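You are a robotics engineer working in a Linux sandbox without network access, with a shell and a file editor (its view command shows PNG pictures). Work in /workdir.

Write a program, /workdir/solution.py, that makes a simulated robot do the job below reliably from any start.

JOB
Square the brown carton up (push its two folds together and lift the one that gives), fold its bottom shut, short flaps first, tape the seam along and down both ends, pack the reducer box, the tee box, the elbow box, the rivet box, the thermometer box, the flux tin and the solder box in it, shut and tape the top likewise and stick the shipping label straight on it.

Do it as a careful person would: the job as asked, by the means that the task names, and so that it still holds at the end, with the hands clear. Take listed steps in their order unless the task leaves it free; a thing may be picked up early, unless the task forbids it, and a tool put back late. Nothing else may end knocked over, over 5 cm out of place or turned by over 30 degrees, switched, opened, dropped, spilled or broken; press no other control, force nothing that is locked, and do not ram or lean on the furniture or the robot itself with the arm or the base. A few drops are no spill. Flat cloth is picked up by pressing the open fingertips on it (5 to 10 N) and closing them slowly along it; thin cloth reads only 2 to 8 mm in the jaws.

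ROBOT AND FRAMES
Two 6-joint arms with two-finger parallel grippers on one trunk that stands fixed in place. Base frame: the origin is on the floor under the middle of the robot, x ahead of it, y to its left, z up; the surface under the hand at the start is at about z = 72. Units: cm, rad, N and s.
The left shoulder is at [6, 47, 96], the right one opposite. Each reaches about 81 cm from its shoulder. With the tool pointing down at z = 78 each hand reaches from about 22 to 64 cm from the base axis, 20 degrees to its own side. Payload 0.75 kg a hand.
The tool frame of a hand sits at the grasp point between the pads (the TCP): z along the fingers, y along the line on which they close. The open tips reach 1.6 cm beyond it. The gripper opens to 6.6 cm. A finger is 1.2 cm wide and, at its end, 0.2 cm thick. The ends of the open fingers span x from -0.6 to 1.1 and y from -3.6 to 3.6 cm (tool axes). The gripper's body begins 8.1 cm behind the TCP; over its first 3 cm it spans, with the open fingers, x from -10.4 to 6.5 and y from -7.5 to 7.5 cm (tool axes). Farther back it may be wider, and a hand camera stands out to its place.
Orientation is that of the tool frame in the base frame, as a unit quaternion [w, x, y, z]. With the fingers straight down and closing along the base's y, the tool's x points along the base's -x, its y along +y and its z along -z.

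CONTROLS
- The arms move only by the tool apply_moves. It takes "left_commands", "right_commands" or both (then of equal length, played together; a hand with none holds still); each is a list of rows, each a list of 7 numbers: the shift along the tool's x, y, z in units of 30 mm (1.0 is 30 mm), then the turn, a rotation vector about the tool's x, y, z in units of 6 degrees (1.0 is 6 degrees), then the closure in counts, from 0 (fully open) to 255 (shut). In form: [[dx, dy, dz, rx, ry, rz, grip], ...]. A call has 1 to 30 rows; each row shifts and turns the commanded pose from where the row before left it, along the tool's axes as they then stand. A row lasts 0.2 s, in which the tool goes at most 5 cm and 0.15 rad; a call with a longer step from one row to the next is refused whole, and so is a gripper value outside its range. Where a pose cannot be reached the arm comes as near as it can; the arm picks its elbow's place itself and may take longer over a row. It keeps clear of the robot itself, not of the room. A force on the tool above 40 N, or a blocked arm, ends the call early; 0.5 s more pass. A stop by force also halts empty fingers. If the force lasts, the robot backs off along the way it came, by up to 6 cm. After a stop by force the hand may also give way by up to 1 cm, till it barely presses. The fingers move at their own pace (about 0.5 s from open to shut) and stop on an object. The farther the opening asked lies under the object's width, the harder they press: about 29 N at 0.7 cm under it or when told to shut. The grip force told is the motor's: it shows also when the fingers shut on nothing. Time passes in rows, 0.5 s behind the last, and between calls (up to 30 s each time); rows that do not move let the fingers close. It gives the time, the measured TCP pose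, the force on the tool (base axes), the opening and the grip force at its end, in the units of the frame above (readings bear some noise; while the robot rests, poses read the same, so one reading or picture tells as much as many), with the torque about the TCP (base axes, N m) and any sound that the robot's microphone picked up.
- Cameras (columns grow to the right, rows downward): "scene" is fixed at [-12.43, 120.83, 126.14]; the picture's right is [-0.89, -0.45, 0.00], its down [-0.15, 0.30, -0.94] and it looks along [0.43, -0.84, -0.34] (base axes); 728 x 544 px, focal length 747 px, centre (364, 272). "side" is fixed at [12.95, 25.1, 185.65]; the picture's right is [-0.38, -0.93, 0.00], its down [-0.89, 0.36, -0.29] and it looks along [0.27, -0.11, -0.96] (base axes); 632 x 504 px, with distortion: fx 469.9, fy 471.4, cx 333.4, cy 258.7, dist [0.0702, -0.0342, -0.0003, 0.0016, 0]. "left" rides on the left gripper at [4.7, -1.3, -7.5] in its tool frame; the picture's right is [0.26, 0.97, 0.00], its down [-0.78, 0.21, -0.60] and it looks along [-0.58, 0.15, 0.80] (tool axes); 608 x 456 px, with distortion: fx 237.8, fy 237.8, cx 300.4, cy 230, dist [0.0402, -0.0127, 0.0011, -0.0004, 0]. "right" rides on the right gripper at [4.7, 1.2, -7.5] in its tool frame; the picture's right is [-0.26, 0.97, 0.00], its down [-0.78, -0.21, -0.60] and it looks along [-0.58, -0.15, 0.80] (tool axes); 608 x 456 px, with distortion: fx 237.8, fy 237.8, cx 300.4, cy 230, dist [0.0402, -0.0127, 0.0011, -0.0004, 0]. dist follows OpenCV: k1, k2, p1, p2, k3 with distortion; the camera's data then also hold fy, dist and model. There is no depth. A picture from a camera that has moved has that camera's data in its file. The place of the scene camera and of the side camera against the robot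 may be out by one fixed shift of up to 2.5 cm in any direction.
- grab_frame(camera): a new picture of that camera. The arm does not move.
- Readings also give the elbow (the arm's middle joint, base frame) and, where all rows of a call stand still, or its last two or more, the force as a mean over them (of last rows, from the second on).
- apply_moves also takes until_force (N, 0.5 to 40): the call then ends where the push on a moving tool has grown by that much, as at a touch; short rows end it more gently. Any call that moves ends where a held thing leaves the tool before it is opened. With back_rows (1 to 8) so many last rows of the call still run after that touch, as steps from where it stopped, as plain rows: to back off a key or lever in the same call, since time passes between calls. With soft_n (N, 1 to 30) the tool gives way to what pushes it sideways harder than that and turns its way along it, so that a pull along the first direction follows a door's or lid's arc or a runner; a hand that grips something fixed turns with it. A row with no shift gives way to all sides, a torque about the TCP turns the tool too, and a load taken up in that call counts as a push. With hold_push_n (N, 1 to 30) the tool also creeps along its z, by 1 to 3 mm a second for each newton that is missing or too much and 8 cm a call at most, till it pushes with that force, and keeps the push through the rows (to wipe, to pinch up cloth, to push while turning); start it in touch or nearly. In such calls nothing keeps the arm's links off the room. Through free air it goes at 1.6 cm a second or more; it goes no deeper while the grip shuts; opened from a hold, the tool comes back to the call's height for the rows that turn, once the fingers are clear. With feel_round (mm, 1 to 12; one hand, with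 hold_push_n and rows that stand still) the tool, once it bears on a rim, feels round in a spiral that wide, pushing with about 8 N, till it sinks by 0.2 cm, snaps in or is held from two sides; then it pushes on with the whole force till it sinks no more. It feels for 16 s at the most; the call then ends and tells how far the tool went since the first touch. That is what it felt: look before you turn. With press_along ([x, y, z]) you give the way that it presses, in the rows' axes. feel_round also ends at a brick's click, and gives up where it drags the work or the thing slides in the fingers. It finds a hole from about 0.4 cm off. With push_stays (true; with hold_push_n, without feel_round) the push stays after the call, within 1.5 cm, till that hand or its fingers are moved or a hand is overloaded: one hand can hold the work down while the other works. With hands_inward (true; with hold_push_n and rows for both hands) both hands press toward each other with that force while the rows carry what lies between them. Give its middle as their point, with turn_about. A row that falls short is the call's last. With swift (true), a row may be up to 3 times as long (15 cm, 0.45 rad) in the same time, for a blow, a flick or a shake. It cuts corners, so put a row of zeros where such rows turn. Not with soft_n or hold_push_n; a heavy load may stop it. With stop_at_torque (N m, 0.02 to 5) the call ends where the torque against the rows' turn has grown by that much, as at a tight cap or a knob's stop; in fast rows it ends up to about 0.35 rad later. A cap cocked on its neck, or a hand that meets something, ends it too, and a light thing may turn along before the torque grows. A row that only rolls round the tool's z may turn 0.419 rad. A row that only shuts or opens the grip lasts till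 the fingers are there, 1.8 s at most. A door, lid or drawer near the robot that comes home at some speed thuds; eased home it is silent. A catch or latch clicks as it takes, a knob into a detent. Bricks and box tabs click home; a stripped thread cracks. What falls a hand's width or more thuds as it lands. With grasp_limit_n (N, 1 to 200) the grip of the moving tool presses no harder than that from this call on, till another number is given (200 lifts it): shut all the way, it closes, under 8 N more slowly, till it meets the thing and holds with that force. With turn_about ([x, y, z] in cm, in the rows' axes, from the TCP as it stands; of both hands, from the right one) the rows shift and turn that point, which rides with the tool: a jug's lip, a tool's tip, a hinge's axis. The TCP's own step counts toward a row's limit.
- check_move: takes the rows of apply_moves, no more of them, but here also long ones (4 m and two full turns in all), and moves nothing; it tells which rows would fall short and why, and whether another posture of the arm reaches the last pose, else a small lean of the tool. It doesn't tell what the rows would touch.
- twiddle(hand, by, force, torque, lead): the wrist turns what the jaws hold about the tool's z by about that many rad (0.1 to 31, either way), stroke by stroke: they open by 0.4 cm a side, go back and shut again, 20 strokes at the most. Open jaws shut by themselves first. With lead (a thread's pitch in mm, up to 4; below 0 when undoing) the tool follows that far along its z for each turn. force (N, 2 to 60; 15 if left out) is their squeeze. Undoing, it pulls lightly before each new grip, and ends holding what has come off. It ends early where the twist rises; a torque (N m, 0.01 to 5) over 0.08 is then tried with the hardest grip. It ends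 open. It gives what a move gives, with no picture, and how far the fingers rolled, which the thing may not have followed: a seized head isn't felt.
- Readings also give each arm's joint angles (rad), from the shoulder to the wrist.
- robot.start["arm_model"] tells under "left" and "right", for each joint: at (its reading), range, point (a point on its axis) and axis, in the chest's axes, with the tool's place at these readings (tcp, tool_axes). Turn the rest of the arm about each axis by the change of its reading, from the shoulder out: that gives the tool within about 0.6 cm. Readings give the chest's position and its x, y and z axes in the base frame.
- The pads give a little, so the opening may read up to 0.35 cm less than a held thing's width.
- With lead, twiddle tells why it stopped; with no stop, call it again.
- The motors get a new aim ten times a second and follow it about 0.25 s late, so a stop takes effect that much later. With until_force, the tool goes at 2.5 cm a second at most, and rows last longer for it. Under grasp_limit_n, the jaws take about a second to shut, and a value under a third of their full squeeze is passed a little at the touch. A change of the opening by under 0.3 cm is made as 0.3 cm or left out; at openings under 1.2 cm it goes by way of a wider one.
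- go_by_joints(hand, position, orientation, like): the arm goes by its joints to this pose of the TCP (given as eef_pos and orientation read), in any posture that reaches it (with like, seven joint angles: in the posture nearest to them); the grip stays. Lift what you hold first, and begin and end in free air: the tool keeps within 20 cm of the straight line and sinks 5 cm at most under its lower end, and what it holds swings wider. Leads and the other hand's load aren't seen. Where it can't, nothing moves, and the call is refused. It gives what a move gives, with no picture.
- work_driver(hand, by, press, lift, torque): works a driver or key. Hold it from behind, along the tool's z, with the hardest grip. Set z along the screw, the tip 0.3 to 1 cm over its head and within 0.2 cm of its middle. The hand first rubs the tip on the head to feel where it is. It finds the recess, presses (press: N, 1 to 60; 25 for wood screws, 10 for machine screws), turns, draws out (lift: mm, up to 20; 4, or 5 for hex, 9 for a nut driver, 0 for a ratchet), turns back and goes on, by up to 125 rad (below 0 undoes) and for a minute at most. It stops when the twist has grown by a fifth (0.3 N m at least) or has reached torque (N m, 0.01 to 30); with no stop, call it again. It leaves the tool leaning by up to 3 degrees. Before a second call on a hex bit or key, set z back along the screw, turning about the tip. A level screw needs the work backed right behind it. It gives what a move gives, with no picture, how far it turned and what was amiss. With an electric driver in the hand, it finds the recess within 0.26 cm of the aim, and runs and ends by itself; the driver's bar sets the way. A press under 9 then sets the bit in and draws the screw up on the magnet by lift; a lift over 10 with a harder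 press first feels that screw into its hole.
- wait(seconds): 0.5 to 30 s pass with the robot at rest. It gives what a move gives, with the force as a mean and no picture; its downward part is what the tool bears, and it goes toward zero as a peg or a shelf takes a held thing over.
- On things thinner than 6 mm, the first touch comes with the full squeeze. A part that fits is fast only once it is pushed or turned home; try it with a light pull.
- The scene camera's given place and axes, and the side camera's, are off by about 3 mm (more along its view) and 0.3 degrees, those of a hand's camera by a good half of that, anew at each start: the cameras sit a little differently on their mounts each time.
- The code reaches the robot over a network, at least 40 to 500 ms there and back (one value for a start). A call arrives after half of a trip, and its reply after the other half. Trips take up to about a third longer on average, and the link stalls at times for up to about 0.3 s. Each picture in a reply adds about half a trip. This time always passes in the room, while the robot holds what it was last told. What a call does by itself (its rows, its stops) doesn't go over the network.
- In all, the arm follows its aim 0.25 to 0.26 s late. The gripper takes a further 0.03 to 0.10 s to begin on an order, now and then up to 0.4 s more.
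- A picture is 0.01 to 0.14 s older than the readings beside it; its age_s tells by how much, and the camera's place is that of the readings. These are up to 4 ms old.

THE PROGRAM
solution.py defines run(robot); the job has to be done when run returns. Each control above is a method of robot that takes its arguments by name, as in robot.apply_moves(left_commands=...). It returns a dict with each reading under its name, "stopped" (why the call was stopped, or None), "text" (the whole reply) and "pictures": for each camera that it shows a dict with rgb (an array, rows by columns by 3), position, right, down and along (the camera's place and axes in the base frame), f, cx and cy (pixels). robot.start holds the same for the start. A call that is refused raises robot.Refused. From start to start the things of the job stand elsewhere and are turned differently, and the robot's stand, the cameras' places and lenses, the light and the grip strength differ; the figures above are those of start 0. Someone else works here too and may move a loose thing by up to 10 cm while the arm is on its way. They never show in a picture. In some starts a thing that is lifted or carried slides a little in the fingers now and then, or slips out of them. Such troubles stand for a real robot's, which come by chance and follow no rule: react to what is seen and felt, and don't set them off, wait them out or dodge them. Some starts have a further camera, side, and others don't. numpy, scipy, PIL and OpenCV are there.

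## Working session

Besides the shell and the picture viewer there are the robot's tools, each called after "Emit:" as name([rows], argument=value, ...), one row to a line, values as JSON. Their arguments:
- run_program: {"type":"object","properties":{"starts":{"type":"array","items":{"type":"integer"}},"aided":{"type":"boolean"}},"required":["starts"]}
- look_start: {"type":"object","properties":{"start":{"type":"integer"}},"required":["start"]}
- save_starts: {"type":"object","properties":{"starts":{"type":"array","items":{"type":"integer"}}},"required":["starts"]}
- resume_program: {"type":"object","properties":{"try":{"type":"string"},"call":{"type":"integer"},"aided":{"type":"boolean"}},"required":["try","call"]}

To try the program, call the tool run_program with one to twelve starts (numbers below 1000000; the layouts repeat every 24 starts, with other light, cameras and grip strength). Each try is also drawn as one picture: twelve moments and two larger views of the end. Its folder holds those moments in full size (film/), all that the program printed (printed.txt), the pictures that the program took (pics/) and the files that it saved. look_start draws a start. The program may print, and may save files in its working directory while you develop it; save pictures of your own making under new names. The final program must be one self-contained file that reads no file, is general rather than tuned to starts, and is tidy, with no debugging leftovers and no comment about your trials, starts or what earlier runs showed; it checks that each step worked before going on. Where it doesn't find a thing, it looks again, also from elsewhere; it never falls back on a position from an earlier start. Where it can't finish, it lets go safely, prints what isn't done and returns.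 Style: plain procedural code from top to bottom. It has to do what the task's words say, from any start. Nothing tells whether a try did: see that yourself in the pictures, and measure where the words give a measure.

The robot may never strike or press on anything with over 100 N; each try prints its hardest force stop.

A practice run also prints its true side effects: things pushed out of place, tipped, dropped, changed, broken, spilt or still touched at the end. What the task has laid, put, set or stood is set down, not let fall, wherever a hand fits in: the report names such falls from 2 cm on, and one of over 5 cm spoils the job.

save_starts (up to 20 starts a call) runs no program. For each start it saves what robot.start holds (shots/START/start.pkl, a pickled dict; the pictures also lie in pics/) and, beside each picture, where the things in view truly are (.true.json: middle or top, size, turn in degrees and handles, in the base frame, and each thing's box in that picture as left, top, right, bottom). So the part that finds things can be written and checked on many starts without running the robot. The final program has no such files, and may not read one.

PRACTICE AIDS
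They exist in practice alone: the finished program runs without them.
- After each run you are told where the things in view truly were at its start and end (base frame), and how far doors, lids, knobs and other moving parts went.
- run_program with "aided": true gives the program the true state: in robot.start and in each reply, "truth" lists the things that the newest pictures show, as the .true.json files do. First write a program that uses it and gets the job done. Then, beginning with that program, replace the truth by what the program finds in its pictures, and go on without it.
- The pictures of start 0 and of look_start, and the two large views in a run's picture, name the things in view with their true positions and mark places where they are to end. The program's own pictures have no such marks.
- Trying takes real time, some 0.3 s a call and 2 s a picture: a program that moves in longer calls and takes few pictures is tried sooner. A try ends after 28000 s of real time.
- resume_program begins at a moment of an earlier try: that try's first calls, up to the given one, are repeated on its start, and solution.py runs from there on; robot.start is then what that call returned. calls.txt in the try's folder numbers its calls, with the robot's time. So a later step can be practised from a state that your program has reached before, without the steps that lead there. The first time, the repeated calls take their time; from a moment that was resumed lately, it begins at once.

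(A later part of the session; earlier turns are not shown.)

```bash
cd /workdir; wc -l dev/src/*; grep -n "" runs/087_start38/log.txt | tail -120 | cut -c1-220
```

```text
   123 dev/src/10_geometry.py
    82 dev/src/20_arm.py
   287 dev/src/30_motion.py
   221 dev/src/40_vision.py
   193 dev/src/50_survey.py
   184 dev/src/55_things.py
   176 dev/src/60_table.py
   504 dev/src/70_carton.py
   276 dev/src/80_tape.py
   140 dev/src/85_pack.py
    89 dev/src/90_label.py
    72 dev/src/95_run.py
  2347 total
522:[364 700] fold_short_flaps:1671 l p[55.5 28.8 92.6] d[-0.3 -0.1 -0.7] a1 F[6 -2 0] o0.00
523:[365 704] fold_short_flaps:1672 r p[35.4 7.8 91 ] d[-0.7 0.6 0 ] a1 F[-5 -10 -0] o6.60
524:[366] SEEN fold_short_flaps:1674 [44.3 14 41.9] [92 88 6 -10] 0.26 moved [-0.4 -1.2 -8.8] err [4.1 -2.1 89.9] z 77.7 back t=-7 front t=-2 left t=51 right t=54
525:LIMIT fold_short_flaps:1676 left joint 5 -0.12
526:STRETCH fold_short_flaps:1676 left 0.22
527:[367 706] fold_short_flaps:1676 l p[57.7 23.3 89.1] d[-0.1 -0.1 -0.4] a0 F[-6 1 0] o0.00 r p[34.8 7.6 87.9] d[0.1 0.2 -0.1] a0 F[4 6 1] o6.60
528:[368 708] fold_short_flaps:1680 r p[36.1 8.9 83.3] d[-0.1 0.2 0.6] a1 F[-8 -16 13] o6.60
529:[369 713] fold_short_flaps:1682 l p[50.6 20.4 81.5] d[1.1 1.7 -0.7] a2 F[4 1 3] o0.00
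530:LIMIT fold_short_flaps:1685 left joint 5 -0.09
531:STRETCH fold_short_flaps:1685 left 0.22
532:[370 715] fold_short_flaps:1685 l p[53 14.2 90.7] d[0.2 0.2 -2.1] a1 F[6 -2 -2] o5.03
533:[371] SEEN fold_short_flaps:1686 [43.4 15.3 41.3] [86 90 6 -10] 0.31 moved [-0.9 1.2 -0.6] err [2.8 -1.8 89.3] z 77.7 back b=90 back t=2 front t=2 right t=54
534:LIMIT fold_far_flap:1709 left joint 5 -0.09
535:STRETCH fold_far_flap:1709 left 0.22
536:[372 720] fold_far_flap:1709 l p[53.7 14.2 88.1] d[-0.3 -0.1 0.3] a0 F[-5 2 7] o4.01
537:STRETCH fold_far_flap:1711 left 0.22
538:[373 720] fold_far_flap:1711 l p[53.2 14.5 87 ] d[-0.7 0.3 -0.7] a2 F[-9 4 3] o4.01
539:STRETCH fold_far_flap:1711 left 0.22
540:[374 721] fold_far_flap:1711 l p[53.2 14.3 86.9] d[-0.8 0.1 -0.8] a2 F[-0 0 4] o4.01
541:LIMIT fold_far_flap:1712 left joint 2 -0.00
542:STRETCH fold_far_flap:1712 left 0.26
543:[375 723] fold_far_flap:1712 l p[54 13.7 85.5] d[-0.5 -0.3 1.7] a0 F[-10 3 1] o2.58
544:LIMIT fold_far_flap:1713 left joint 2 -0.02
545:STRETCH fold_far_flap:1713 left 0.22
546:[376 724] fold_far_flap:1713 l p[54.4 13.3 87.8] d[-0.3 -0.4 2.8] a2 F[-2 -2 7] o0.00
547:TROUBLE fold the short top flaps and the far one the fingers have missed the far flap
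548:[378] truth (array([40.7, 17.1, 77.7]), 132.0) back b=90 back t=2 front t=-27 right t=64
549:[379 726] stand_back:2323 r p[36.7 9 83.1] d[0.5 0.2 0.5] a1 F[5 7 10] o6.60
550:[380 728] stand_back:2325 r p[34.8 7.2 91.7] d[-0 -0.3 -0.8] a1 F[2 2 -3] o6.60
551:[381 732] park:1152 r p[29.9 -42.2 103 ] d[-0.1 -0.2 -0 ] a0 F[4 0 3] o6.60
552:LIMIT stand_back:2323 left joint 2 0.00
553:STRETCH stand_back:2323 left 0.22
554:[382 733] stand_back:2323 l p[54.4 13.6 87 ] d[-0.3 -0 2 ] a1 F[-2 0 1] o2.52
555:LIMIT stand_back:2325 left joint 5 -0.02
556:STRETCH stand_back:2325 left 0.22
557:[383 734] stand_back:2325 l p[54.8 15.9 92.3] d[0.8 0 -1.7] a1 F[10 -5 -0] o2.52
558:[384 740] park:1152 l p[33.6 41.6 104.3] d[3.6 -0.4 1.3] a5 F[4 -2 2] o2.52
559:[385 740] park:1152 l p[33.5 41.6 104.6] d[3.5 -0.4 1.6] a5 F[2 -1 0] o2.52
560:[386] SEEN fold_first_flaps:1737 [46.7 16.8 51.5] [88 88 54 -10] 0.34 moved [3.2 1.5 10.2] err [4.2 -1.1 89.5] z 77.7 back t=-2 front t=-4 left b=90 left t=51 left wall=89
561:CHECKPOINT 16 fold the near top flap call 385 cpu 90
562:MARGIN right 0.02 [1.2 1.1 0.2 -0.1 1.5 0.3] [0.7 0.7 0.2 -0.1 1.1 -2 ] [1.2 1.2 1.1 0.4 1.5 0.3]
563:STRETCH hold_near_flap:1693 right 0.23
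564:[387 751] hold_near_flap:1693 r p[31.8 12.4 92.9] d[-0.7 0.1 -0.5] a1 F[-2 -5 1] o5.00
565:[388] SEEN hold_near_flap:1694 [46.7 16.9 51.5] [88 88 54 -10] 0.39 moved [0 0.1 0 ] err [4.2 -0.9 89.5] z 77.7 back b=90 back t=-2 front t=-4 left t=51 left wall=89 right t=55
566:LIMIT hold_near_flap:1695 right joint 2 0.02
567:STRETCH hold_near_flap:1695 right 0.23
568:[389 754] hold_near_flap:1695 r p[33.7 14.5 92.1] d[0.4 0.9 5.9] a6 F[-6 -8 36] o5.03
569:LIMIT hold_near_flap:1696 right joint 2 0.02
570:STRETCH hold_near_flap:1696 right 0.23
571:[390 755] hold_near_flap:1696 r p[35.2 13.8 92.1] d[1.3 0.5 5.8] a6 F[-3 -8 26] o0.00
572:TROUBLE fold the near top flap the fingers have missed the near flap
573:[392] truth (array([43.5, 19.9, 77.7]), 141.0) back b=90 back t=2 front t=-4 left t=50 left wall=89 right t=55
574:LIMIT stand_back:2323 right joint 2 0.02
575:STRETCH stand_back:2323 right 0.23
576:[393 757] stand_back:2323 r p[34.2 14.3 92.1] d[0.3 0.9 5.8] a6 F[-4 -7 28] o2.52
577:STRETCH stand_back:2325 right 0.28
578:[394 758] stand_back:2325 r p[32.4 11.2 94.2] d[-0 -0.3 -1.6] a2 F[1 1 -3] o2.52
579:[395 762] park:1152 r p[30.1 -42 103.5] d[0.1 -0 0.5] a1 F[5 1 3] o2.52
580:[396 764] stand_back:2323 l p[32.9 41.7 104.8] d[2.9 -0.3 1.8] a5 F[4 -0 2] o2.52
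581:[397 764] park:1152 l p[32.9 41.7 104.8] d[2.9 -0.3 1.8] a5 F[4 -1 1] o2.52
582:[398] SEEN fold_near_flap:1756 [47.5 18.6 51.1] [85 85 54 -2] 0.33 moved [0.8 1.6 -0.4] err [4 -1.3 -89.9] z 77.7 back t=-4 front t=-4 left b=90 left t=50 left wall=89
583:MARGIN right 0.01 [1.2 1.1 0.2 -0.1 1.5 0.3] [0.7 0.7 0.2 -0.1 1.2 -2 ] [1.2 1.2 1.1 0.4 1.5 0.3]
584:STRETCH hold_near_flap:1693 right 0.23
585:[399 772] hold_near_flap:1693 r p[32.5 11.9 92.5] d[-0.7 -0.2 -0.5] a1 F[-1 -4 1] o5.00
586:[400] SEEN hold_near_flap:1694 [47.8 19.1 51.1] [85 85 54 -2] 0.37 moved [0.4 0.5 0 ] err [4.3 -0.8 -89.9] z 77.7 back b=90 back t=-4 front t=-4 left t=50 left wall=89 right t=55
587:LIMIT hold_near_flap:1695 right joint 2 0.01
588:STRETCH hold_near_flap:1695 right 0.23
589:[401 775] hold_near_flap:1695 r p[34 13.2 86 ] d[0.1 -0.2 0.1] a1 F[-4 -6 3] o5.00
590:LIMIT hold_near_flap:1696 right joint 2 0.01
591:STRETCH hold_near_flap:1696 right 0.23
592:[402 776] hold_near_flap:1696 r p[34.2 13.1 85.2] d[0.2 -0.3 -0.7] a1 F[2 6 -2] o0.00
593:TROUBLE fold the near top flap the fingers have missed the near flap
594:[404] truth (array([43.5, 19.9, 77.7]), 141.0) back b=90 back t=-4 left b=90 left t=50 left wall=89 right t=55
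595:LIMIT stand_back:2323 right joint 2 0.01
596:STRETCH stand_back:2323 right 0.23
597:[405 778] stand_back:2323 r p[34.3 13 84.8] d[0.2 -0.4 -1.1] a1 F[4 8 -3] o2.52
598:[406 780] stand_back:2325 r p[32.7 11 93.1] d[0.2 -0.5 -2.4] a3 F[1 2 -4] o2.52
599:[407 784] park:1152 r p[31 -41.7 103.6] d[1 0.3 0.6] a2 F[3 1 2] o2.52
600:[408 785] stand_back:2323 l p[32 41.5 104.6] d[2 -0.5 1.6] a4 F[6 -0 1] o2.52
601:[409 786] park:1152 l p[32 41.5 104.6] d[2 -0.5 1.6] a4 F[4 0 2] o2.52
602:[410] SEEN fold_near_flap:1756 [47.5 18.6 51.5] [85 85 54 -2] 0.34 moved [-0.4 -0.5 0.4] err [4 -1.3 -89.5] z 77.7 back t=-4 front t=-4 left b=90 left t=50 left wall=89
603:MARGIN right 0.01 [1.2 1.1 0.2 -0.1 1.5 0.3] [0.7 0.7 0.2 -0.1 1.2 -2 ] [1.2 1.2 1.1 0.4 1.5 0.3]
604:STRETCH hold_near_flap:1693 right 0.23
605:[411 794] hold_near_flap:1693 r p[33 11.9 92.2] d[-0.2 -0.2 -0.8] a1 F[-2 -3 2] o5.00
606:[412] SEEN hold_near_flap:1694 [47.8 19 50.7] [85 85 54 -2] 0.37 moved [0.4 0.4 -0.8] err [4.3 -0.9 89.7] z 77.7 back b=90 back t=-4 front t=-4 left t=50 left wall=89 right t=55
607:LIMIT hold_near_flap:1695 right joint 2 0.01
608:STRETCH hold_near_flap:1695 right 0.23
609:[413 796] hold_near_flap:1695 r p[34.1 13.2 86.8] d[0.2 -0.2 0.9] a0 F[-1 -2 1] o5.00
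610:LIMIT hold_near_flap:1696 right joint 2 0.01
611:STRETCH hold_near_flap:1696 right 0.23
612:[414 798] hold_near_flap:1696 r p[34.2 13.2 85 ] d[0.1 -0.2 -1 ] a1 F[2 6 -2] o0.00
613:TROUBLE fold the near top flap the fingers have missed the near flap
614:[416] truth (array([43.5, 19.9, 77.7]), 141.0) back b=90 back t=-4 left b=90 left t=50 left wall=89 right t=55
615:LIMIT stand_back:2323 right joint 2 0.01
616:STRETCH stand_back:2323 right 0.23
617:[417 800] stand_back:2323 r p[34.2 13.3 85.9] d[0.2 -0 -0.1] a0 F[-1 -2 -0] o2.52
618:[418 801] stand_back:2325 r p[32.9 11.2 93.1] d[0.4 -0.2 -2.4] a2 F[4 10 -0] o2.52
619:[419 805] park:1152 r p[31.2 -41.9 103.5] d[1.2 0.1 0.5] a1 F[4 1 4] o2.52
620:[420 806] stand_back:2323 l p[31.2 41.7 104.2] d[1.2 -0.3 1.2] a2 F[4 0 2] o2.52
621:[421 807] park:1152 l p[31.2 41.7 104.1] d[1.2 -0.3 1.1] a2 F[3 1 2] o2.52
622:[422] SEEN fold_near_flap:1756 [47.5 18.6 51.1] [85 85 54 -2] 0.34 moved [-0.4 -0.4 0.4] err [4 -1.3 -89.9] z 77.7 back t=-4 front t=-4 left b=90 left t=50 left wall=89
623:MARGIN right 0.01 [1.2 1.1 0.2 -0.1 1.5 0.3] [0.7 0.7 0.2 -0.1 1.2 -2 ] [1.2 1.2 1.1 0.4 1.5 0.3]
624:STRETCH hold_near_flap:1693 right 0.23
625:[423 815] hold_near_flap:1693 r p[33.8 11.7 91.9] d[0.6 -0.5 -1.1] a1 F[-1 -3 0] o5.00 SHORT right: row 18 (row 18: the arm is stretched; short by 1.0 cm and 0.0 rad)
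626:[424] SEEN hold_near_flap:1694 [47.8 19 50.9] [85 85 54 -2] 0.33 moved [0.4 0.4 -0.2] err [4.3 -0.9 89.9] z 77.7 back b=90 back t=-4 front t=-4 left t=50 left wall=89 right t=55
627:LIMIT hold_near_flap:1695 right joint 2 0.01
628:STRETCH hold_near_flap:1695 right 0.23
629:[425 818] hold_near_flap:1695 r p[34.1 13.4 86.4] d[0.1 -0 0.4] a1 F[-4 -7 0] o5.00
630:LIMIT hold_near_flap:1696 right joint 2 0.01
631:STRETCH hold_near_flap:1696 right 0.23
632:[426 819] hold_near_flap:1696 r p[34 13.3 86.2] d[-0 -0.1 0.2] a0 F[-0 2 1] o0.00
633:TROUBLE fold the near top flap the fingers have missed the near flap
634:[428] truth (array([43.5, 19.9, 77.7]), 141.0) back b=90 back t=-4 left b=90 left t=50 left wall=89 right t=55
635:LIMIT stand_back:2323 right joint 2 0.01
636:STRETCH stand_back:2323 right 0.23
637:[429 821] stand_back:2323 r p[34 13.2 85.7] d[-0.1 -0.2 -0.2] a0 F[2 6 1] o2.52
638:[430 823] stand_back:2325 r p[32.4 11.2 94.9] d[-0.1 -0.3 -0.6] a1 F[2 6 -2] o2.52
639:[431 827] park:1152 r p[29.8 -42 102.5] d[-0.2 -0 -0.5] a1 F[3 0 2] o2.52
640:[432 828] stand_back:2323 l p[30.6 41.8 103.7] d[0.6 -0.2 0.7] a1 F[4 1 2] o2.52
641:[433 829] park:1152 l p[30.6 41.8 103.7] d[0.6 -0.2 0.7] a1 F[4 -1 1] o2.52
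```

```bash
cd /workdir; cat dev/src/70_carton.py
```

```text
# ---------------------------------------------------------------- squaring the carton up

FLAT_HEIGHT, LANDING = 1.3, -0.6
FOLD_TILT = 28  # puts the upper corner of a fingertip that stands on the table on the fold's upper layer


def at_left_fold(pose, line, inward, height, tilt=FOLD_TILT, force=NO_FORCE):
    """The left hand's aim at the flat carton's left fold, on a line along it; the force is in the carton's axes."""
    point = inward - 20.5, line, TABLE + 1.2 * sin(FOLD_TILT) + height
    return corner_at(placed(point, pose), leaning(pose[2], tilt), 0, turn(Z, pose[2]) @ force)


def at_right_fold(pose, line, inward, height, force=NO_FORCE):
    """The open right hand with one fingertip hooked over the right fold, and the other at a height over the carton.

    While the carton is nearly flat, the hook leans over the fold, since a push on its upper layer opens it best.
    """
    lean = np.interp(height, (7, 13), (3, 0))
    R = turn(Y, -lean) @ turn(X, 14) @ turn(Z, -35) @ leaning(180, 0, 90)
    hook = vec(21.05 - inward, line + 0.3, TABLE + height - 0.8 + 0.07 * lean)
    return tips_at(placed(hook + OPEN / 2 * R[:, 1], pose), turn(Z, pose[2]) @ R, OPEN, turn(Z, pose[2]) @ force)


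def waist_lever(poses, line):
    """The longer of the levers with which a push between the folds works on the arms' first joints."""
    across = np.column_stack([-sin(poses[:, 2]), cos(poses[:, 2])])
    return np.max([((poses[:, :2] - shoulder[:2]) * across).sum(1) + line for shoulder in SHOULDER.values()], 0)


def squaring_costs(poses, line):
    """How badly the flat carton lies at each pose for the hands to come down beside its folds."""
    blocks = blocks_of(set(S.things) - {"carton"})
    frames = [(vec(x, y, 0), turn(Z, yaw)) for x, y, yaw in poses]
    outline = block_points((-20.5, -13.6, TABLE + 0.5), (20.5, 13.6, TABLE + 0.6))[::2]
    costs = 3 * np.maximum(0.8 - room(outline, frames, blocks), 0) ** 2
    for hand, aim in zip(HANDS, (at_left_fold(0 * Z, line, LANDING, 0), at_right_fold(0 * Z, line, LANDING, FLAT_HEIGHT))):
        points = aim.p + hand_points(hand, aim.opening) @ aim.R.T
        free = room(points[points[:, 2] < TABLE + 9], frames, blocks)
        costs += 0.6 * np.maximum(1.4 - free, 0) ** 2 + 4 * np.maximum(0.4 - free, 0) ** 2
    x, y, yaw = poses.T
    cramped = np.maximum(39 + 0.2 * (yaw + 90) - x, 0) + 0.5 * np.maximum(y - 8, 0)
    return costs + 0.6 * cramped + 0.3 * np.maximum(waist_lever(poses, line) - 33, 0) + 0.02 * np.abs(x - 41)


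def plan_squaring():
    """The best pose for the flat carton, whether it has to be moved there, and the line to push along."""
    pose = S.things["carton"]
    poses = np.vstack([pose, grid(np.arange(39, 48), pose[1] + span(8, 0.5), -90 + span(8, 4))])
    lines = (-4.0, -3.0, -1.5)
    costs = np.array([squaring_costs(poses, line) + 0.02 * line for line in lines])
    best = poses[costs.min(0).argmin()]
    note("   squaring", pose, costs[:, 0], "best", best, costs.min().round(2))  #D
    return best, costs[:, 0].min() > costs.min() + 0.6, lines[costs[:, 0].argmin()]


def drag_flat_carton(goal):
    """Slides the flat carton to a pose under the fingertips of both hands."""
    start = S.things["carton"]

    def press(hand, share, height, force=0):
        points = [placed((15 * MIRROR[hand], 0, TABLE + 1 + 0.3 * MIRROR[hand] + height), start + s * (goal - start))
                  for s in (share, 0, 1)]
        way = (points[2] - points[1]) / (norm(points[2] - points[1]) + 1) * (0 < share)
        return tips_at(points[0], leaning(40 * MIRROR[hand], 10), 0, force * (0.4 * way - Z))

    sprung = S.sizes["carton"][2]
    for hand in HANDS:
        travel(hand, press(hand, 0, 8 + sprung), press(hand, 0, 0), press(hand, 1, 0))
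    move(free=True, **{hand: press(hand, 0, 2.5 + sprung) for hand in HANDS})
    move(step=1, **{hand: [press(hand, 0, 0)] + [press(hand, share, 0, 6) for share in (0, 0.02, 0.5, 1)]
                    + [press(hand, 1, 0.5), press(hand, 1, 6 + sprung)] for hand in HANDS})


def place_flat_carton():
    """Brings the flat carton to where there is room, and the hands over its folds. Returns the line to push along."""
    goal, must_move, line = plan_squaring()
    drift = np.zeros(3)
    for drags in range(4):
        if must_move:
            drag_flat_carton(goal - drift)
        pose = goal if must_move else S.things["carton"]
        travel("left", at_left_fold(pose, line, LANDING, 7.5), at_left_fold(pose, line, 7, 1, 44))
        travel("right", at_right_fold(pose, line, LANDING, 10 + S.sizes["carton"][2]), at_right_fold(pose, line, 10, 17))
        if S.sizes["carton"][2]:
            check(not see_tube(), "the carton does not lie as it did")
        else:
            see_flat_things()
        drift += np.clip(0.5 * (S.things["carton"] - pose), -0.8, 0.8) * must_move
        goal, must_move, line = plan_squaring()
        if not must_move:
            break
    return line


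def square_up():
    """Pushes the two folds together and lifts the right one, till the carton lies as a square tube."""
    line = place_flat_carton()
    pose = S.things["carton"]
    squeeze = min(24 + S.failures, 880 / waist_lever(pose[None], line)[0])

    def lower(height, inward=0, force=0):
        return dict(left=at_left_fold(pose, line, LANDING, height + high["left"], force=-force * Z),
                    right=at_right_fold(pose, line, LANDING + inward, FLAT_HEIGHT + height + high["right"], -force * Z))

    def lift(*stages):
        """Each stage is the angle of the short walls, the squeeze and the right hand's downward push."""
        ways = {"left": [], "right": []}
        for angle, force, down in stages:
            slide, up = np.interp(angle, (35, 70), (LANDING, 7)), np.interp(angle, (22, 35, 80), (0, 0.3, 1))
            ways["left"].append(at_left_fold(pose, line, slide + up * cos(angle), up + high["left"],
                                             np.interp(angle, (50, 80), (FOLD_TILT, 44)), force * X - Z * (angle < 30)))
            ways["right"].append(at_right_fold(pose, line, 17 * (1 - cos(angle)) - slide, 0.7 + 17 * sin(angle) + high["right"],
                                               -force * X - down * Z))
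        move(step=0.8, **ways)
        overshoot = (measured("left").p - aimed("left").p - measured("right").p + aimed("right").p) @ heading(pose[2])
        note("   overshoot", stages[-1], round(overshoot, 1))  #D
        check(overshoot < 2.5, "a finger has slipped off the carton's fold")
        return overshoot

    sprung, high = S.sizes["carton"][2], dict.fromkeys(HANDS, 0)
    move(free=True, **lower(5 + sprung))
    move(free=True, **lower(2 + sprung))
    settle(*HANDS)
    move(step=0.6, rest=1, **lower(0, force=5))
    high = {hand: np.clip(measured(hand).p[2] - aimed(hand).p[2] + 0.05, -0.4, 0.3) for hand in HANDS}
    note("   felt", high)  #D
    move(**lower(0, force=2))
    move(step=0.3, **lower(0, 1.5, 2))
    lift((2, 6, 1), (2, 12, 0))
    for angle in (9, 15):
        lift((angle, 10 + angle / 3, -1), (angle, squeeze, -1), (angle, squeeze, -1), (angle, 16, -1))
        peek("side")  #D
    lift((22, 16, 3))
    if lift((35, 10, 4), (50, 7, 4)) < -2.6:
        lift((35, 8, 0), (18, 8, 0), (2, 8, 0), (2, 0, 0))
        raise Trouble("the carton does not give")
    lift((65, 5, 5), (80, 4, 7), (90, 3, 12))
    S.stance, S.flaps, S.carton = LYING, [0, 0, 0, 0], vec(*placed((-1.6, 0, 0), pose)[:2], pose[2] + 180)
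    del S.things["carton"]
    move(step=1.5, left=[shifted(aimed("left"), out * heading(S.carton[2]) + up * Z) for out, up in ((0.5, 1.5), (2, 10))])
    see_carton()


def on_carton(aim, pose=None):
    """An aim, given in the axes of the carton from the middle of its upper face, in the base frame."""
    pose = S.carton if pose is None else pose
    top = S.stance.height + (HALF_WIDTH + CARD if S.stance.tilt else HALF_HEIGHT)
    axes = turn(Z, pose[2])
    return Aim(placed(aim.p + top * Z, pose), axes @ aim.R, aim.opening, (aim.push.reshape(2, 3) @ axes.T).ravel())


def crease_force(angle, radius, torque, rest=0):
    """The force that holds a flap at an angle, at a radius from its crease."""
    yielding = (rest + 4.9) / 0.573
    return torque / radius * np.clip((angle - rest) / (yielding - rest), 0, 1) * np.interp(angle, (90, 120), (1, 0.6))


def in_carton(point):
    """A point of the base frame in the axes of the carton."""
    return (point - on_carton(Aim(0 * Z, np.eye(3))).p) @ turn(Z, S.carton[2])


def tips_of(hand):
    """Where a hand's fingertips are, in the axes of the carton."""
    return in_carton(backed(measured(hand), -1.6).p)


def pinning(hand, height, force=0):
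    """Fingertips on the upper wall of the lying tube, which they keep from springing flat."""
    point, R, opening = (7 * X, leaning(180, 45), 4) if hand == "left" else (1.5 * Y, leaning(-30, 40), 6)
    return on_carton(tips_at(point + (height + 0.4) * Z, R, opening, force * (0.5 * X - Z)))


def pin(hand):
    travel(hand, pinning(hand, 4), pinning(hand, 0))
    move(step=1, **{hand: [pinning(hand, 0.3), pinning(hand, 0, 16 if hand == "left" else 22)]})
    check(abs(tips_of(hand)[2]) < 1.5, "the carton does not stand square")


def unpin(hand):
    aim = aimed(hand)
    move(step=1.5, **{hand: [shifted(aim, 0 * Z), shifted(aim, 6 * Z - 2 * MIRROR[hand] * heading(S.carton[2]))]})


def lock_square():
    """Folds one short flap into the tube, which keeps it from springing flat again."""
    hinge = vec(HALF_LENGTH + CARD, HALF_HEIGHT - CARD, -7.7)

    def fold(angle, away=0):
        inward = -X * cos(angle) - Y * sin(angle)
        point = hinge + 6 * (Y * cos(angle) - X * sin(angle)) - away * inward
        return on_carton(tips_at(point, leaning(-180 + 0.38 * angle, 75), 0, inward * crease_force(angle, 6, 27) * (away == 0)))

    for hand, other in (HANDS, HANDS[::-1]):
        pin(hand)
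        unpin(other)
    travel("left", fold(-10, 2), fold(0), fold(110))
    see_carton()
    angle = -10
    for _ in range(3):
        move(step=1, left=[fold(a) for a in np.linspace(angle, 110, 9)])
        see_carton(100, 0, 0, 0)
        angle = azimuth_of(tips_of("left") - hinge) % 360 - 90
        note("   lock angle", round(angle))  #D
        if angle > 96:
            break
    check(88 < angle < 140, "the short flap does not fold in")
    move(step=1.5, left=[fold(a, 0.3) for a in (85, 65, 45, 25)] + [fold(0, 1), fold(-10, 4)])
    unpin("right")


def square_and_lock():
    if not (S.failures and see_tube()):
        square_up()
        lock_square()
        check(see_tube(), "the carton has sprung back")


# ---------------------------------------------------------------- turning the carton

FOR_TAPING, FOR_PACKING = (39, 2, 150), (37, 5, 90)  # the carton's poses that suit the gun, and the left hand


def push_round(azimuth):
    """Turns the standing carton clockwise on the table, between a fingertip on each end wall."""
    def push(hand, pose, away=0, up=0):
        point = -MIRROR[hand] * vec(HALF_LENGTH + CARD + away, -2.5, 0)
        R = leaning(180, 55) if hand == "left" else leaning(-45, 35, 45)
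        return on_carton(corner_at(point + (up - 2.5) * Z, R, 0, -8 * unit(point) * (away == 0)), pose)

    goal = vec(*S.carton[:2], azimuth)
    for hand in HANDS:
        travel(hand, push(hand, S.carton, 2.5, 6), push(hand, S.carton), push(hand, goal))
    confirm_carton()
    move(step=2.5, free=True, **{hand: push(hand, S.carton, 2) for hand in HANDS})
    move(step=1.2, spin=0.09, **{hand: [push(hand, S.carton, 0.4)] + [push(hand, pose) for pose in np.linspace(S.carton, goal, 6)]
                                 for hand in HANDS})
    move(step=1.5, **{hand: [push(hand, goal, 1.5), push(hand, goal, 2.5, 6)] for hand in HANDS})
    S.carton = (S.carton + goal) / 2
    see_carton()
    check(abs(S.carton[2] - azimuth) < 18, "the carton does not turn")


def carry_round(stance, goal, grips):
    """Squeezes the end walls at these points and turns the carton a quarter turn away from the robot."""
    corners = np.array([o + a * u + b * v for o, u, v in carton_faces(S.stance, S.flaps) for a in (0, 1) for b in (0, 1)])
    corners -= S.stance.height * Z
    slants = {}

    def hold(hand, middle, axes, out=0, force=0, slant=None):
        to_wall, forward = slant or slants[hand]
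        inward, pointing = MIRROR[hand] * X, -Y * sin(forward) - Z * cos(forward)
        R = frame(sin(to_wall) * inward + cos(to_wall) * pointing, np.cross(inward, pointing))
        point = vec(0, *grips[hand]) - (HALF_LENGTH + CARD + out) * inward
        return corner_at(middle + axes @ point, axes @ R, 3.8, force * axes @ inward)

    def standing(up=0):
        return vec(*S.carton[:2], S.stance.height + up), turn(Z, S.carton[2])

    def path():
        half = (S.carton + goal) / 2
        steps = [standing(1.5)]
        for angle in range(0, 91, 15):
            height = TABLE + 2 - (corners @ turn(X, angle).T)[:, 2].min()
            steps.append((vec(*(half + (goal - half) * angle / 90)[:2], height), turn(Z, goal[2]) @ turn(X, angle)))
        return steps + [(vec(*goal[:2], stance.height - 0.1), steps[-1][1])]

    def whole_way(hand, slant=None):
        return [hold(hand, *standing(7), 3.5, slant=slant)] + [hold(hand, *step, slant=slant) for step in path()]

    def merit(hand, slant):
        aims = whole_way(hand, slant)
        free = room(hand_points(hand, 3.8), aims + [shifted(aims[0], -7 * Z)], surroundings()).min()
        return min(ease(hand, aims), 0.3) + 0.1 * min(free, 1.5) - 0.003 * norm(vec(*slant) - (53, 45))

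    for hand in HANDS:
        slants[hand] = max(itertools.product((50, 54, 60), (45, 35, 55, 25)), key=partial(merit, hand))
        note("   slant", hand, slants[hand], round(merit(hand, slants[hand]), 2))  #D
        travel(hand, *whole_way(hand))
    confirm_carton()
    move(free=True, **{hand: hold(hand, *standing(), 2) for hand in HANDS})
    move(step=0.7, **{hand: [hold(hand, *standing(), 0.5), hold(hand, *standing(), 0, 12)] for hand in HANDS})
    move(step=1.7, spin=0.1, **{hand: [hold(hand, *step, 0, 12) for step in path()] for hand in HANDS})
    middle, axes = path()[-1]
    move(step=1, **{hand: hold(hand, middle, axes, 2.5) for hand in HANDS})
    move(**{hand: hold(hand, middle + 9 * Z, axes, 5) for hand in HANDS})
    S.carton = goal


def stand_up():
    """Stands the lying tube on its top flaps."""
    stances = {"plain": (LYING, S.flaps), "open": (BOTTOM_UP, ((40, 68), 0, 0, 0))}
    if S.failures:
        see_stance(stances)
    if S.stance == LYING:
        carry_round(BOTTOM_UP, free_spot(39, -1, 90), {"left": (2, -1), "right": (2, 1)})
        see_stance(stances)
    check(S.stance == BOTTOM_UP, "the carton does not stand up")


def turn_over():
    """Tips the carton onto its side, and on onto its taped bottom."""
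    stances = {"taped": (BOTTOM_UP, [90] * 4), "plain": (HALF_TURNED, [0] * 4), "open": (UPRIGHT, [0] * 4)}
    if S.failures:
        see_stance(stances)
    if S.stance == BOTTOM_UP:
        if S.carton[2] > 105:
            push_round(90)
        carry_round(HALF_TURNED, free_spot(43, 2, 90), dict.fromkeys(HANDS, (4.5, -1)))
        see_stance(stances)
    if S.stance == HALF_TURNED:
        carry_round(UPRIGHT, free_spot(*FOR_PACKING), dict.fromkeys(HANDS, (2.5, 0)))
        see_stance(stances)
    check(S.stance == UPRIGHT, "the carton does not tip over")


# ---------------------------------------------------------------- folding the flaps

def roles():
    """The hand that holds the carton and the one that folds its far flap.

    The tube stays a little out of square, so that flap clears the short ones better at one end. Turned over, the ends swap.
    """
    return HANDS if S.stance == BOTTOM_UP else HANDS[::-1]


def from_side(hand, tilt, roll=0, swing=0):
    """The axes of a hand that leans along the seam from its own end of the carton."""
    return leaning(90 - MIRROR[hand] * (90 + swing), tilt, MIRROR[hand] * roll)


def on_flap(out, angle, radius, away):
    """A point off the outer face of the flap on the side `out`, and that face's normal."""
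    normal = out * cos(angle) + Z * sin(angle)
    hinge = out * vec(HALF_LENGTH, HALF_WIDTH, 0)
    return hinge + radius * (Z * cos(angle) - out * sin(angle)) + (CARD + away) * normal, normal


def at_short_flap(hand, angle, away=0, rest=0):
    """Shut fingertips on the short flap at that hand's end."""
    radius = np.interp(angle, (-10, 0, 40, 60, 120), (7, 6.5, 7, 6.6, 5.2))
    point, normal = on_flap(-MIRROR[hand] * X, angle, radius, away + 0.15)
    tilt = np.interp(angle, (0, 60, 130), (32, 22, 10))
    R = from_side(hand, tilt, 90 * (hand == roles()[0]))
    return on_carton(tips_at(point - CARD * Z, R, 0, -normal * crease_force(angle, radius, 27, rest) * (away == 0)))


def astride_edge(hand, point, outward, height, away, force):
    """An open hand with one fingertip outside a wall, and the other on the flap that folds from it."""
    R = leaning(azimuth_of(outward) + 180, 15, 90 * MIRROR[hand])
    middle = point + (away - OPEN / 2 * cos(15)) * outward + (height - OPEN / 2 * sin(15)) * Z
    return on_carton(tips_at(middle, R, OPEN, -force * Z))


def astride_end(height, away=0, force=0):
    hand = roles()[0]
    return astride_edge(hand, vec(-MIRROR[hand] * (HALF_LENGTH + CARD), 1.5, 0), -MIRROR[hand] * X, height, away, force)


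def astride_far_side(height, away=0, force=0):
    return astride_edge("left", vec(1, -HALF_WIDTH - CARD, 0), -Y, height, away, force)


def pinching_far_flap(angle, radius, opening, inward=0, force=0, along=7):
    """The folding hand's fingers on both faces of the far flap."""
    hand, fold = roles()[1], turn(-X, angle)
    point = vec(-MIRROR[hand] * along, -HALF_WIDTH, 0) + fold @ vec(0, inward - CARD / 2, radius)
    return on_carton(tips_at(point, fold @ from_side(hand, np.interp(radius, (4.5, 10), (15, 30))), opening, -force * Z))


def over_far_flap(angle, up=0, force=6):
    """The holding fingers' flank on the far flap's edge, which it pushes straight down, so that the carton does not slide."""
    hand, edge, face = roles()[0], on_flap(-Y, angle, FLAP, 0)[0], on_flap(-Y, angle, FLAP - 2.2, 0)[0]
    R = from_side(hand, 58, swing=20)
    tip = vec(-7.5 * MIRROR[hand], edge[1] - 2.2, max(edge[2] - 0.5, face[2]) + up)
    return on_carton(tips_at(tip - 0.6 * R[:, 0], R, 0, -force * Z * (up == 0)))


def pinching_near_flap(hand, height, opening, outward=0, force=0, pose=None):
    point = vec(-7 * MIRROR[hand], HALF_WIDTH + CARD / 2 + outward, height)
    return on_carton(tips_at(point, from_side(hand, 20), opening, -force * Z), pose)


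def pressing_near_flap(angle, away=0, force=0):
    point, normal = on_flap(Y, angle, 6.7, away)
    R = leaning(-90, np.interp(angle, (0, 90), (35, 25)))
    return on_carton(corner_at(point, R, 0, -normal * (force + crease_force(angle, 6.7, 38)) * (away == 0)))


def leeway():
    """How far outside a wall a fingertip comes down to hold it."""
    return 1.3 + 0.4 * S.failures


def fold_short_flaps():
    """Folds both short flaps; the holding hand stays on its flap."""
    holder, folder = roles()
    first, second = partial(at_short_flap, holder), partial(at_short_flap, folder)
    fresh = S.flaps[HANDS.index(holder)] < 30
    travel(folder, backed(second(-10, 1), 4), second(112), pinching_far_flap(0, 10, 4), pinching_far_flap(50, 0, 4))
    travel(holder, *[backed(first(-10, 1), 4), first(112)][:2 * fresh], astride_end(8, leeway()), astride_end(0),
           over_far_flap(48, 3), over_far_flap(90))
    confirm_carton()
    angles = [0, 20, 40, 60, 80] + ([100, 118] if S.flaps[2] < 10 else [92])
    move(step=2, free=True, **{folder: second(-10, 1), holder: first(-10, 1) if fresh else astride_end(5, leeway())})
    if fresh:
        move(step=1, **{holder: [first(a) for a in angles], folder: [second(a) for a in angles[:4]]})
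        move(step=2, **{holder: [first(85, rest=62), first(58, 0.5), first(58, 3), astride_end(8, leeway()), astride_end(5, leeway())]})
    move(step=1, **{holder: [astride_end(2, leeway(), 2), astride_end(-0.3, leeway(), 5), astride_end(-0.3, 0, 5)]})
    check(tips_of(holder)[2] < -0.2, f"the {holder} short flap does not go down")
    move(step=1, **{folder: [second(min(a, 108)) for a in angles[4 * fresh:]]})
    S.flaps[:2] = 90, 90
    between = on_carton(tips_at(vec(-7 * MIRROR[folder], -3, 10.5), from_side(folder, 30), 5))
    move(step=2.5, **{folder: [second(85, rest=57), second(54, 0.5), second(54, 4), between, pinching_far_flap(0, 10.5, 5)]})
    see_carton(*[90 if hand == holder else (10, 90) for hand in HANDS], *S.flaps[2:])
    check(min(S.flaps[:2]) > 35, f"the {folder} short flap does not stay in")


def hold_near_flap(hand, goal=None):
    """Pinches the near long flap, by which the hand then holds the carton or takes it to a goal."""
    pinching, splay = partial(pinching_near_flap, hand), -8 * sin(S.flaps[3])
    travel(hand, pinching(11, 5, 0.7 * splay), pinching(3, 5), pinching(3, 5, pose=goal))
    confirm_carton(7)
    move(free=True, **{hand: [pinching(10, 5, 0.7 * splay), pinching(3, 5, 0.5 * splay)]})
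    move(rest=3, **{hand: pinching(3, 0)})
    check(0.1 < opening_of(hand) < 0.9, "the fingers have missed the near flap")


def let_go(hand):
    move(rest=2, **{hand: Aim(*aimed(hand)[:2], 4)})
    move(**{hand: backed(aimed(hand), 8)})


def fold_far_flap():
    """Pinches the far long flap at its crease and starts it over the short ones; the other hand presses it home."""
    holder, folder = roles()
    splay = 0.4 + 5.6 * sin(S.flaps[2])
    move(step=2.5, free=True, **{folder: [pinching_far_flap(0, 10.5, 5, splay), pinching_far_flap(0, 7, 5, splay),
                                          pinching_far_flap(0, 4, 4, 0.4)]})
    settle(folder)
    move(step=1, **{folder: pinching_far_flap(0, -0.2, 2.6, 0.4, 4)})
    move(rest=3, **{folder: pinching_far_flap(0, -0.2, 0, force=4)})
    check(0.1 < opening_of(folder) < 0.6 and tips_of(folder)[2] < 0.9, "the fingers have missed the far flap")
    move(step=0.5, spin=0.08, **{folder: [pinching_far_flap(angle, -0.2, 0, force=3) for angle in (20, 40, 51)]})
    check(opening_of(folder) < 1.2, "the far flap jams on the short ones")
    S.flaps[:3] = 90, 90, 48
    move(step=2.5, **{holder: [astride_end(2, 0.8), astride_end(11, 0.8)]})
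    move(free=True, **{holder: over_far_flap(50, 4)})
    move(step=0.7, **{holder: [over_far_flap(50, 0.5), over_far_flap(54)]})
    move(rest=2, **{folder: pinching_far_flap(50, 0.3, 1.4)})
    out = [pinching_far_flap(51, radius, opening, along=along)
           for radius, opening, along in ((1.7, 1.6, 7.4), (3, 2.6, 7.8), (4.8, 4, 8.3), (5, 4, 17))]
    move(step=1.5, **{folder: out + [shifted(out[-1], 8 * Z - 2 * MIRROR[folder] * heading(S.carton[2]))]})
    S.flaps[2] = 54
    hold_near_flap(folder)
    move(step=0.8, **{holder: [over_far_flap(65), over_far_flap(78, force=8), over_far_flap(92, force=13)]})
    check(tips_of(holder)[2] < 2, "the far flap does not go down")
    move(step=1.5, **{holder: [over_far_flap(70, 0.3), over_far_flap(48, 0.5), over_far_flap(48, 4)]})
    let_go(folder)
    move(**{hand: shifted(aimed(hand), vec(0, -12 * MIRROR[hand], 4)) for hand in HANDS})


def fold_first_flaps():
    """Folds the short flaps and, over them, the far long flap."""
    if S.failures:
        see_carton((0, 88), (0, 88), (-12, 60), S.flaps[3])
    if S.flaps[2] < 35:
        fold_short_flaps()
        fold_far_flap()
        see_carton(85, 85, (2, 62), S.flaps[3])
        check(S.flaps[2] > 35, "the far flap does not stay over the short ones")


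def slide_carton(goal):
    """Takes the carton by its near flap, with the right hand, to a pose on the table."""
    hold_near_flap("right", goal)
    way = [pinching_near_flap("right", 3.2, 0, pose=pose) for pose in np.linspace(S.carton, goal, 6)[1:]]
    move(step=1.5, spin=0.09, right=way + [pinching_near_flap("right", 3, 0, force=3, pose=goal)])
    S.carton = goal


def fold_near_flap():
    """Turns the carton for the gun, and folds the near long flap while the left hand holds the far one."""
    if S.failures:
        see_carton(85, 85, (30, 62), (-12, 60))
    rest = S.flaps[3]
    if rest > 35:
        return
    slide_carton(free_spot(*FOR_TAPING))
    travel("left", astride_far_side(9, leeway()), astride_far_side(0))
    see_carton(85, 85, (30, 62), rest / 2)
    move(step=1.2, left=[astride_far_side(8, leeway()), astride_far_side(5, leeway(), 2),
                         astride_far_side(0.2, leeway(), 9), astride_far_side(0.1, 0, 8)])
    check(tips_of("left")[2] < 0.6, "the far flap does not go down")
    S.flaps[2] = 88
    let_go("right")
    travel("right", backed(pressing_near_flap(rest - 8, 1), 4), pressing_near_flap(90))
    move(free=True, right=pressing_near_flap(rest - 8, 1))
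    move(step=1, right=[pressing_near_flap(angle) for angle in np.linspace(rest + 2, 75, 5)] + [pressing_near_flap(92, force=3)])
    move(step=2, right=[pressing_near_flap(60, 0.3), pressing_near_flap(40, 2), backed(pressing_near_flap(30, 4), 12)],
         left=[astride_far_side(3, 0.8), astride_far_side(8, 0.8), shifted(astride_far_side(8, 0.8), vec(-5, 12, 3))])
    see_carton(85, 85, (30, 62), (2, 62))
    check(S.flaps[3] > 35, "the near flap does not stay in")
```

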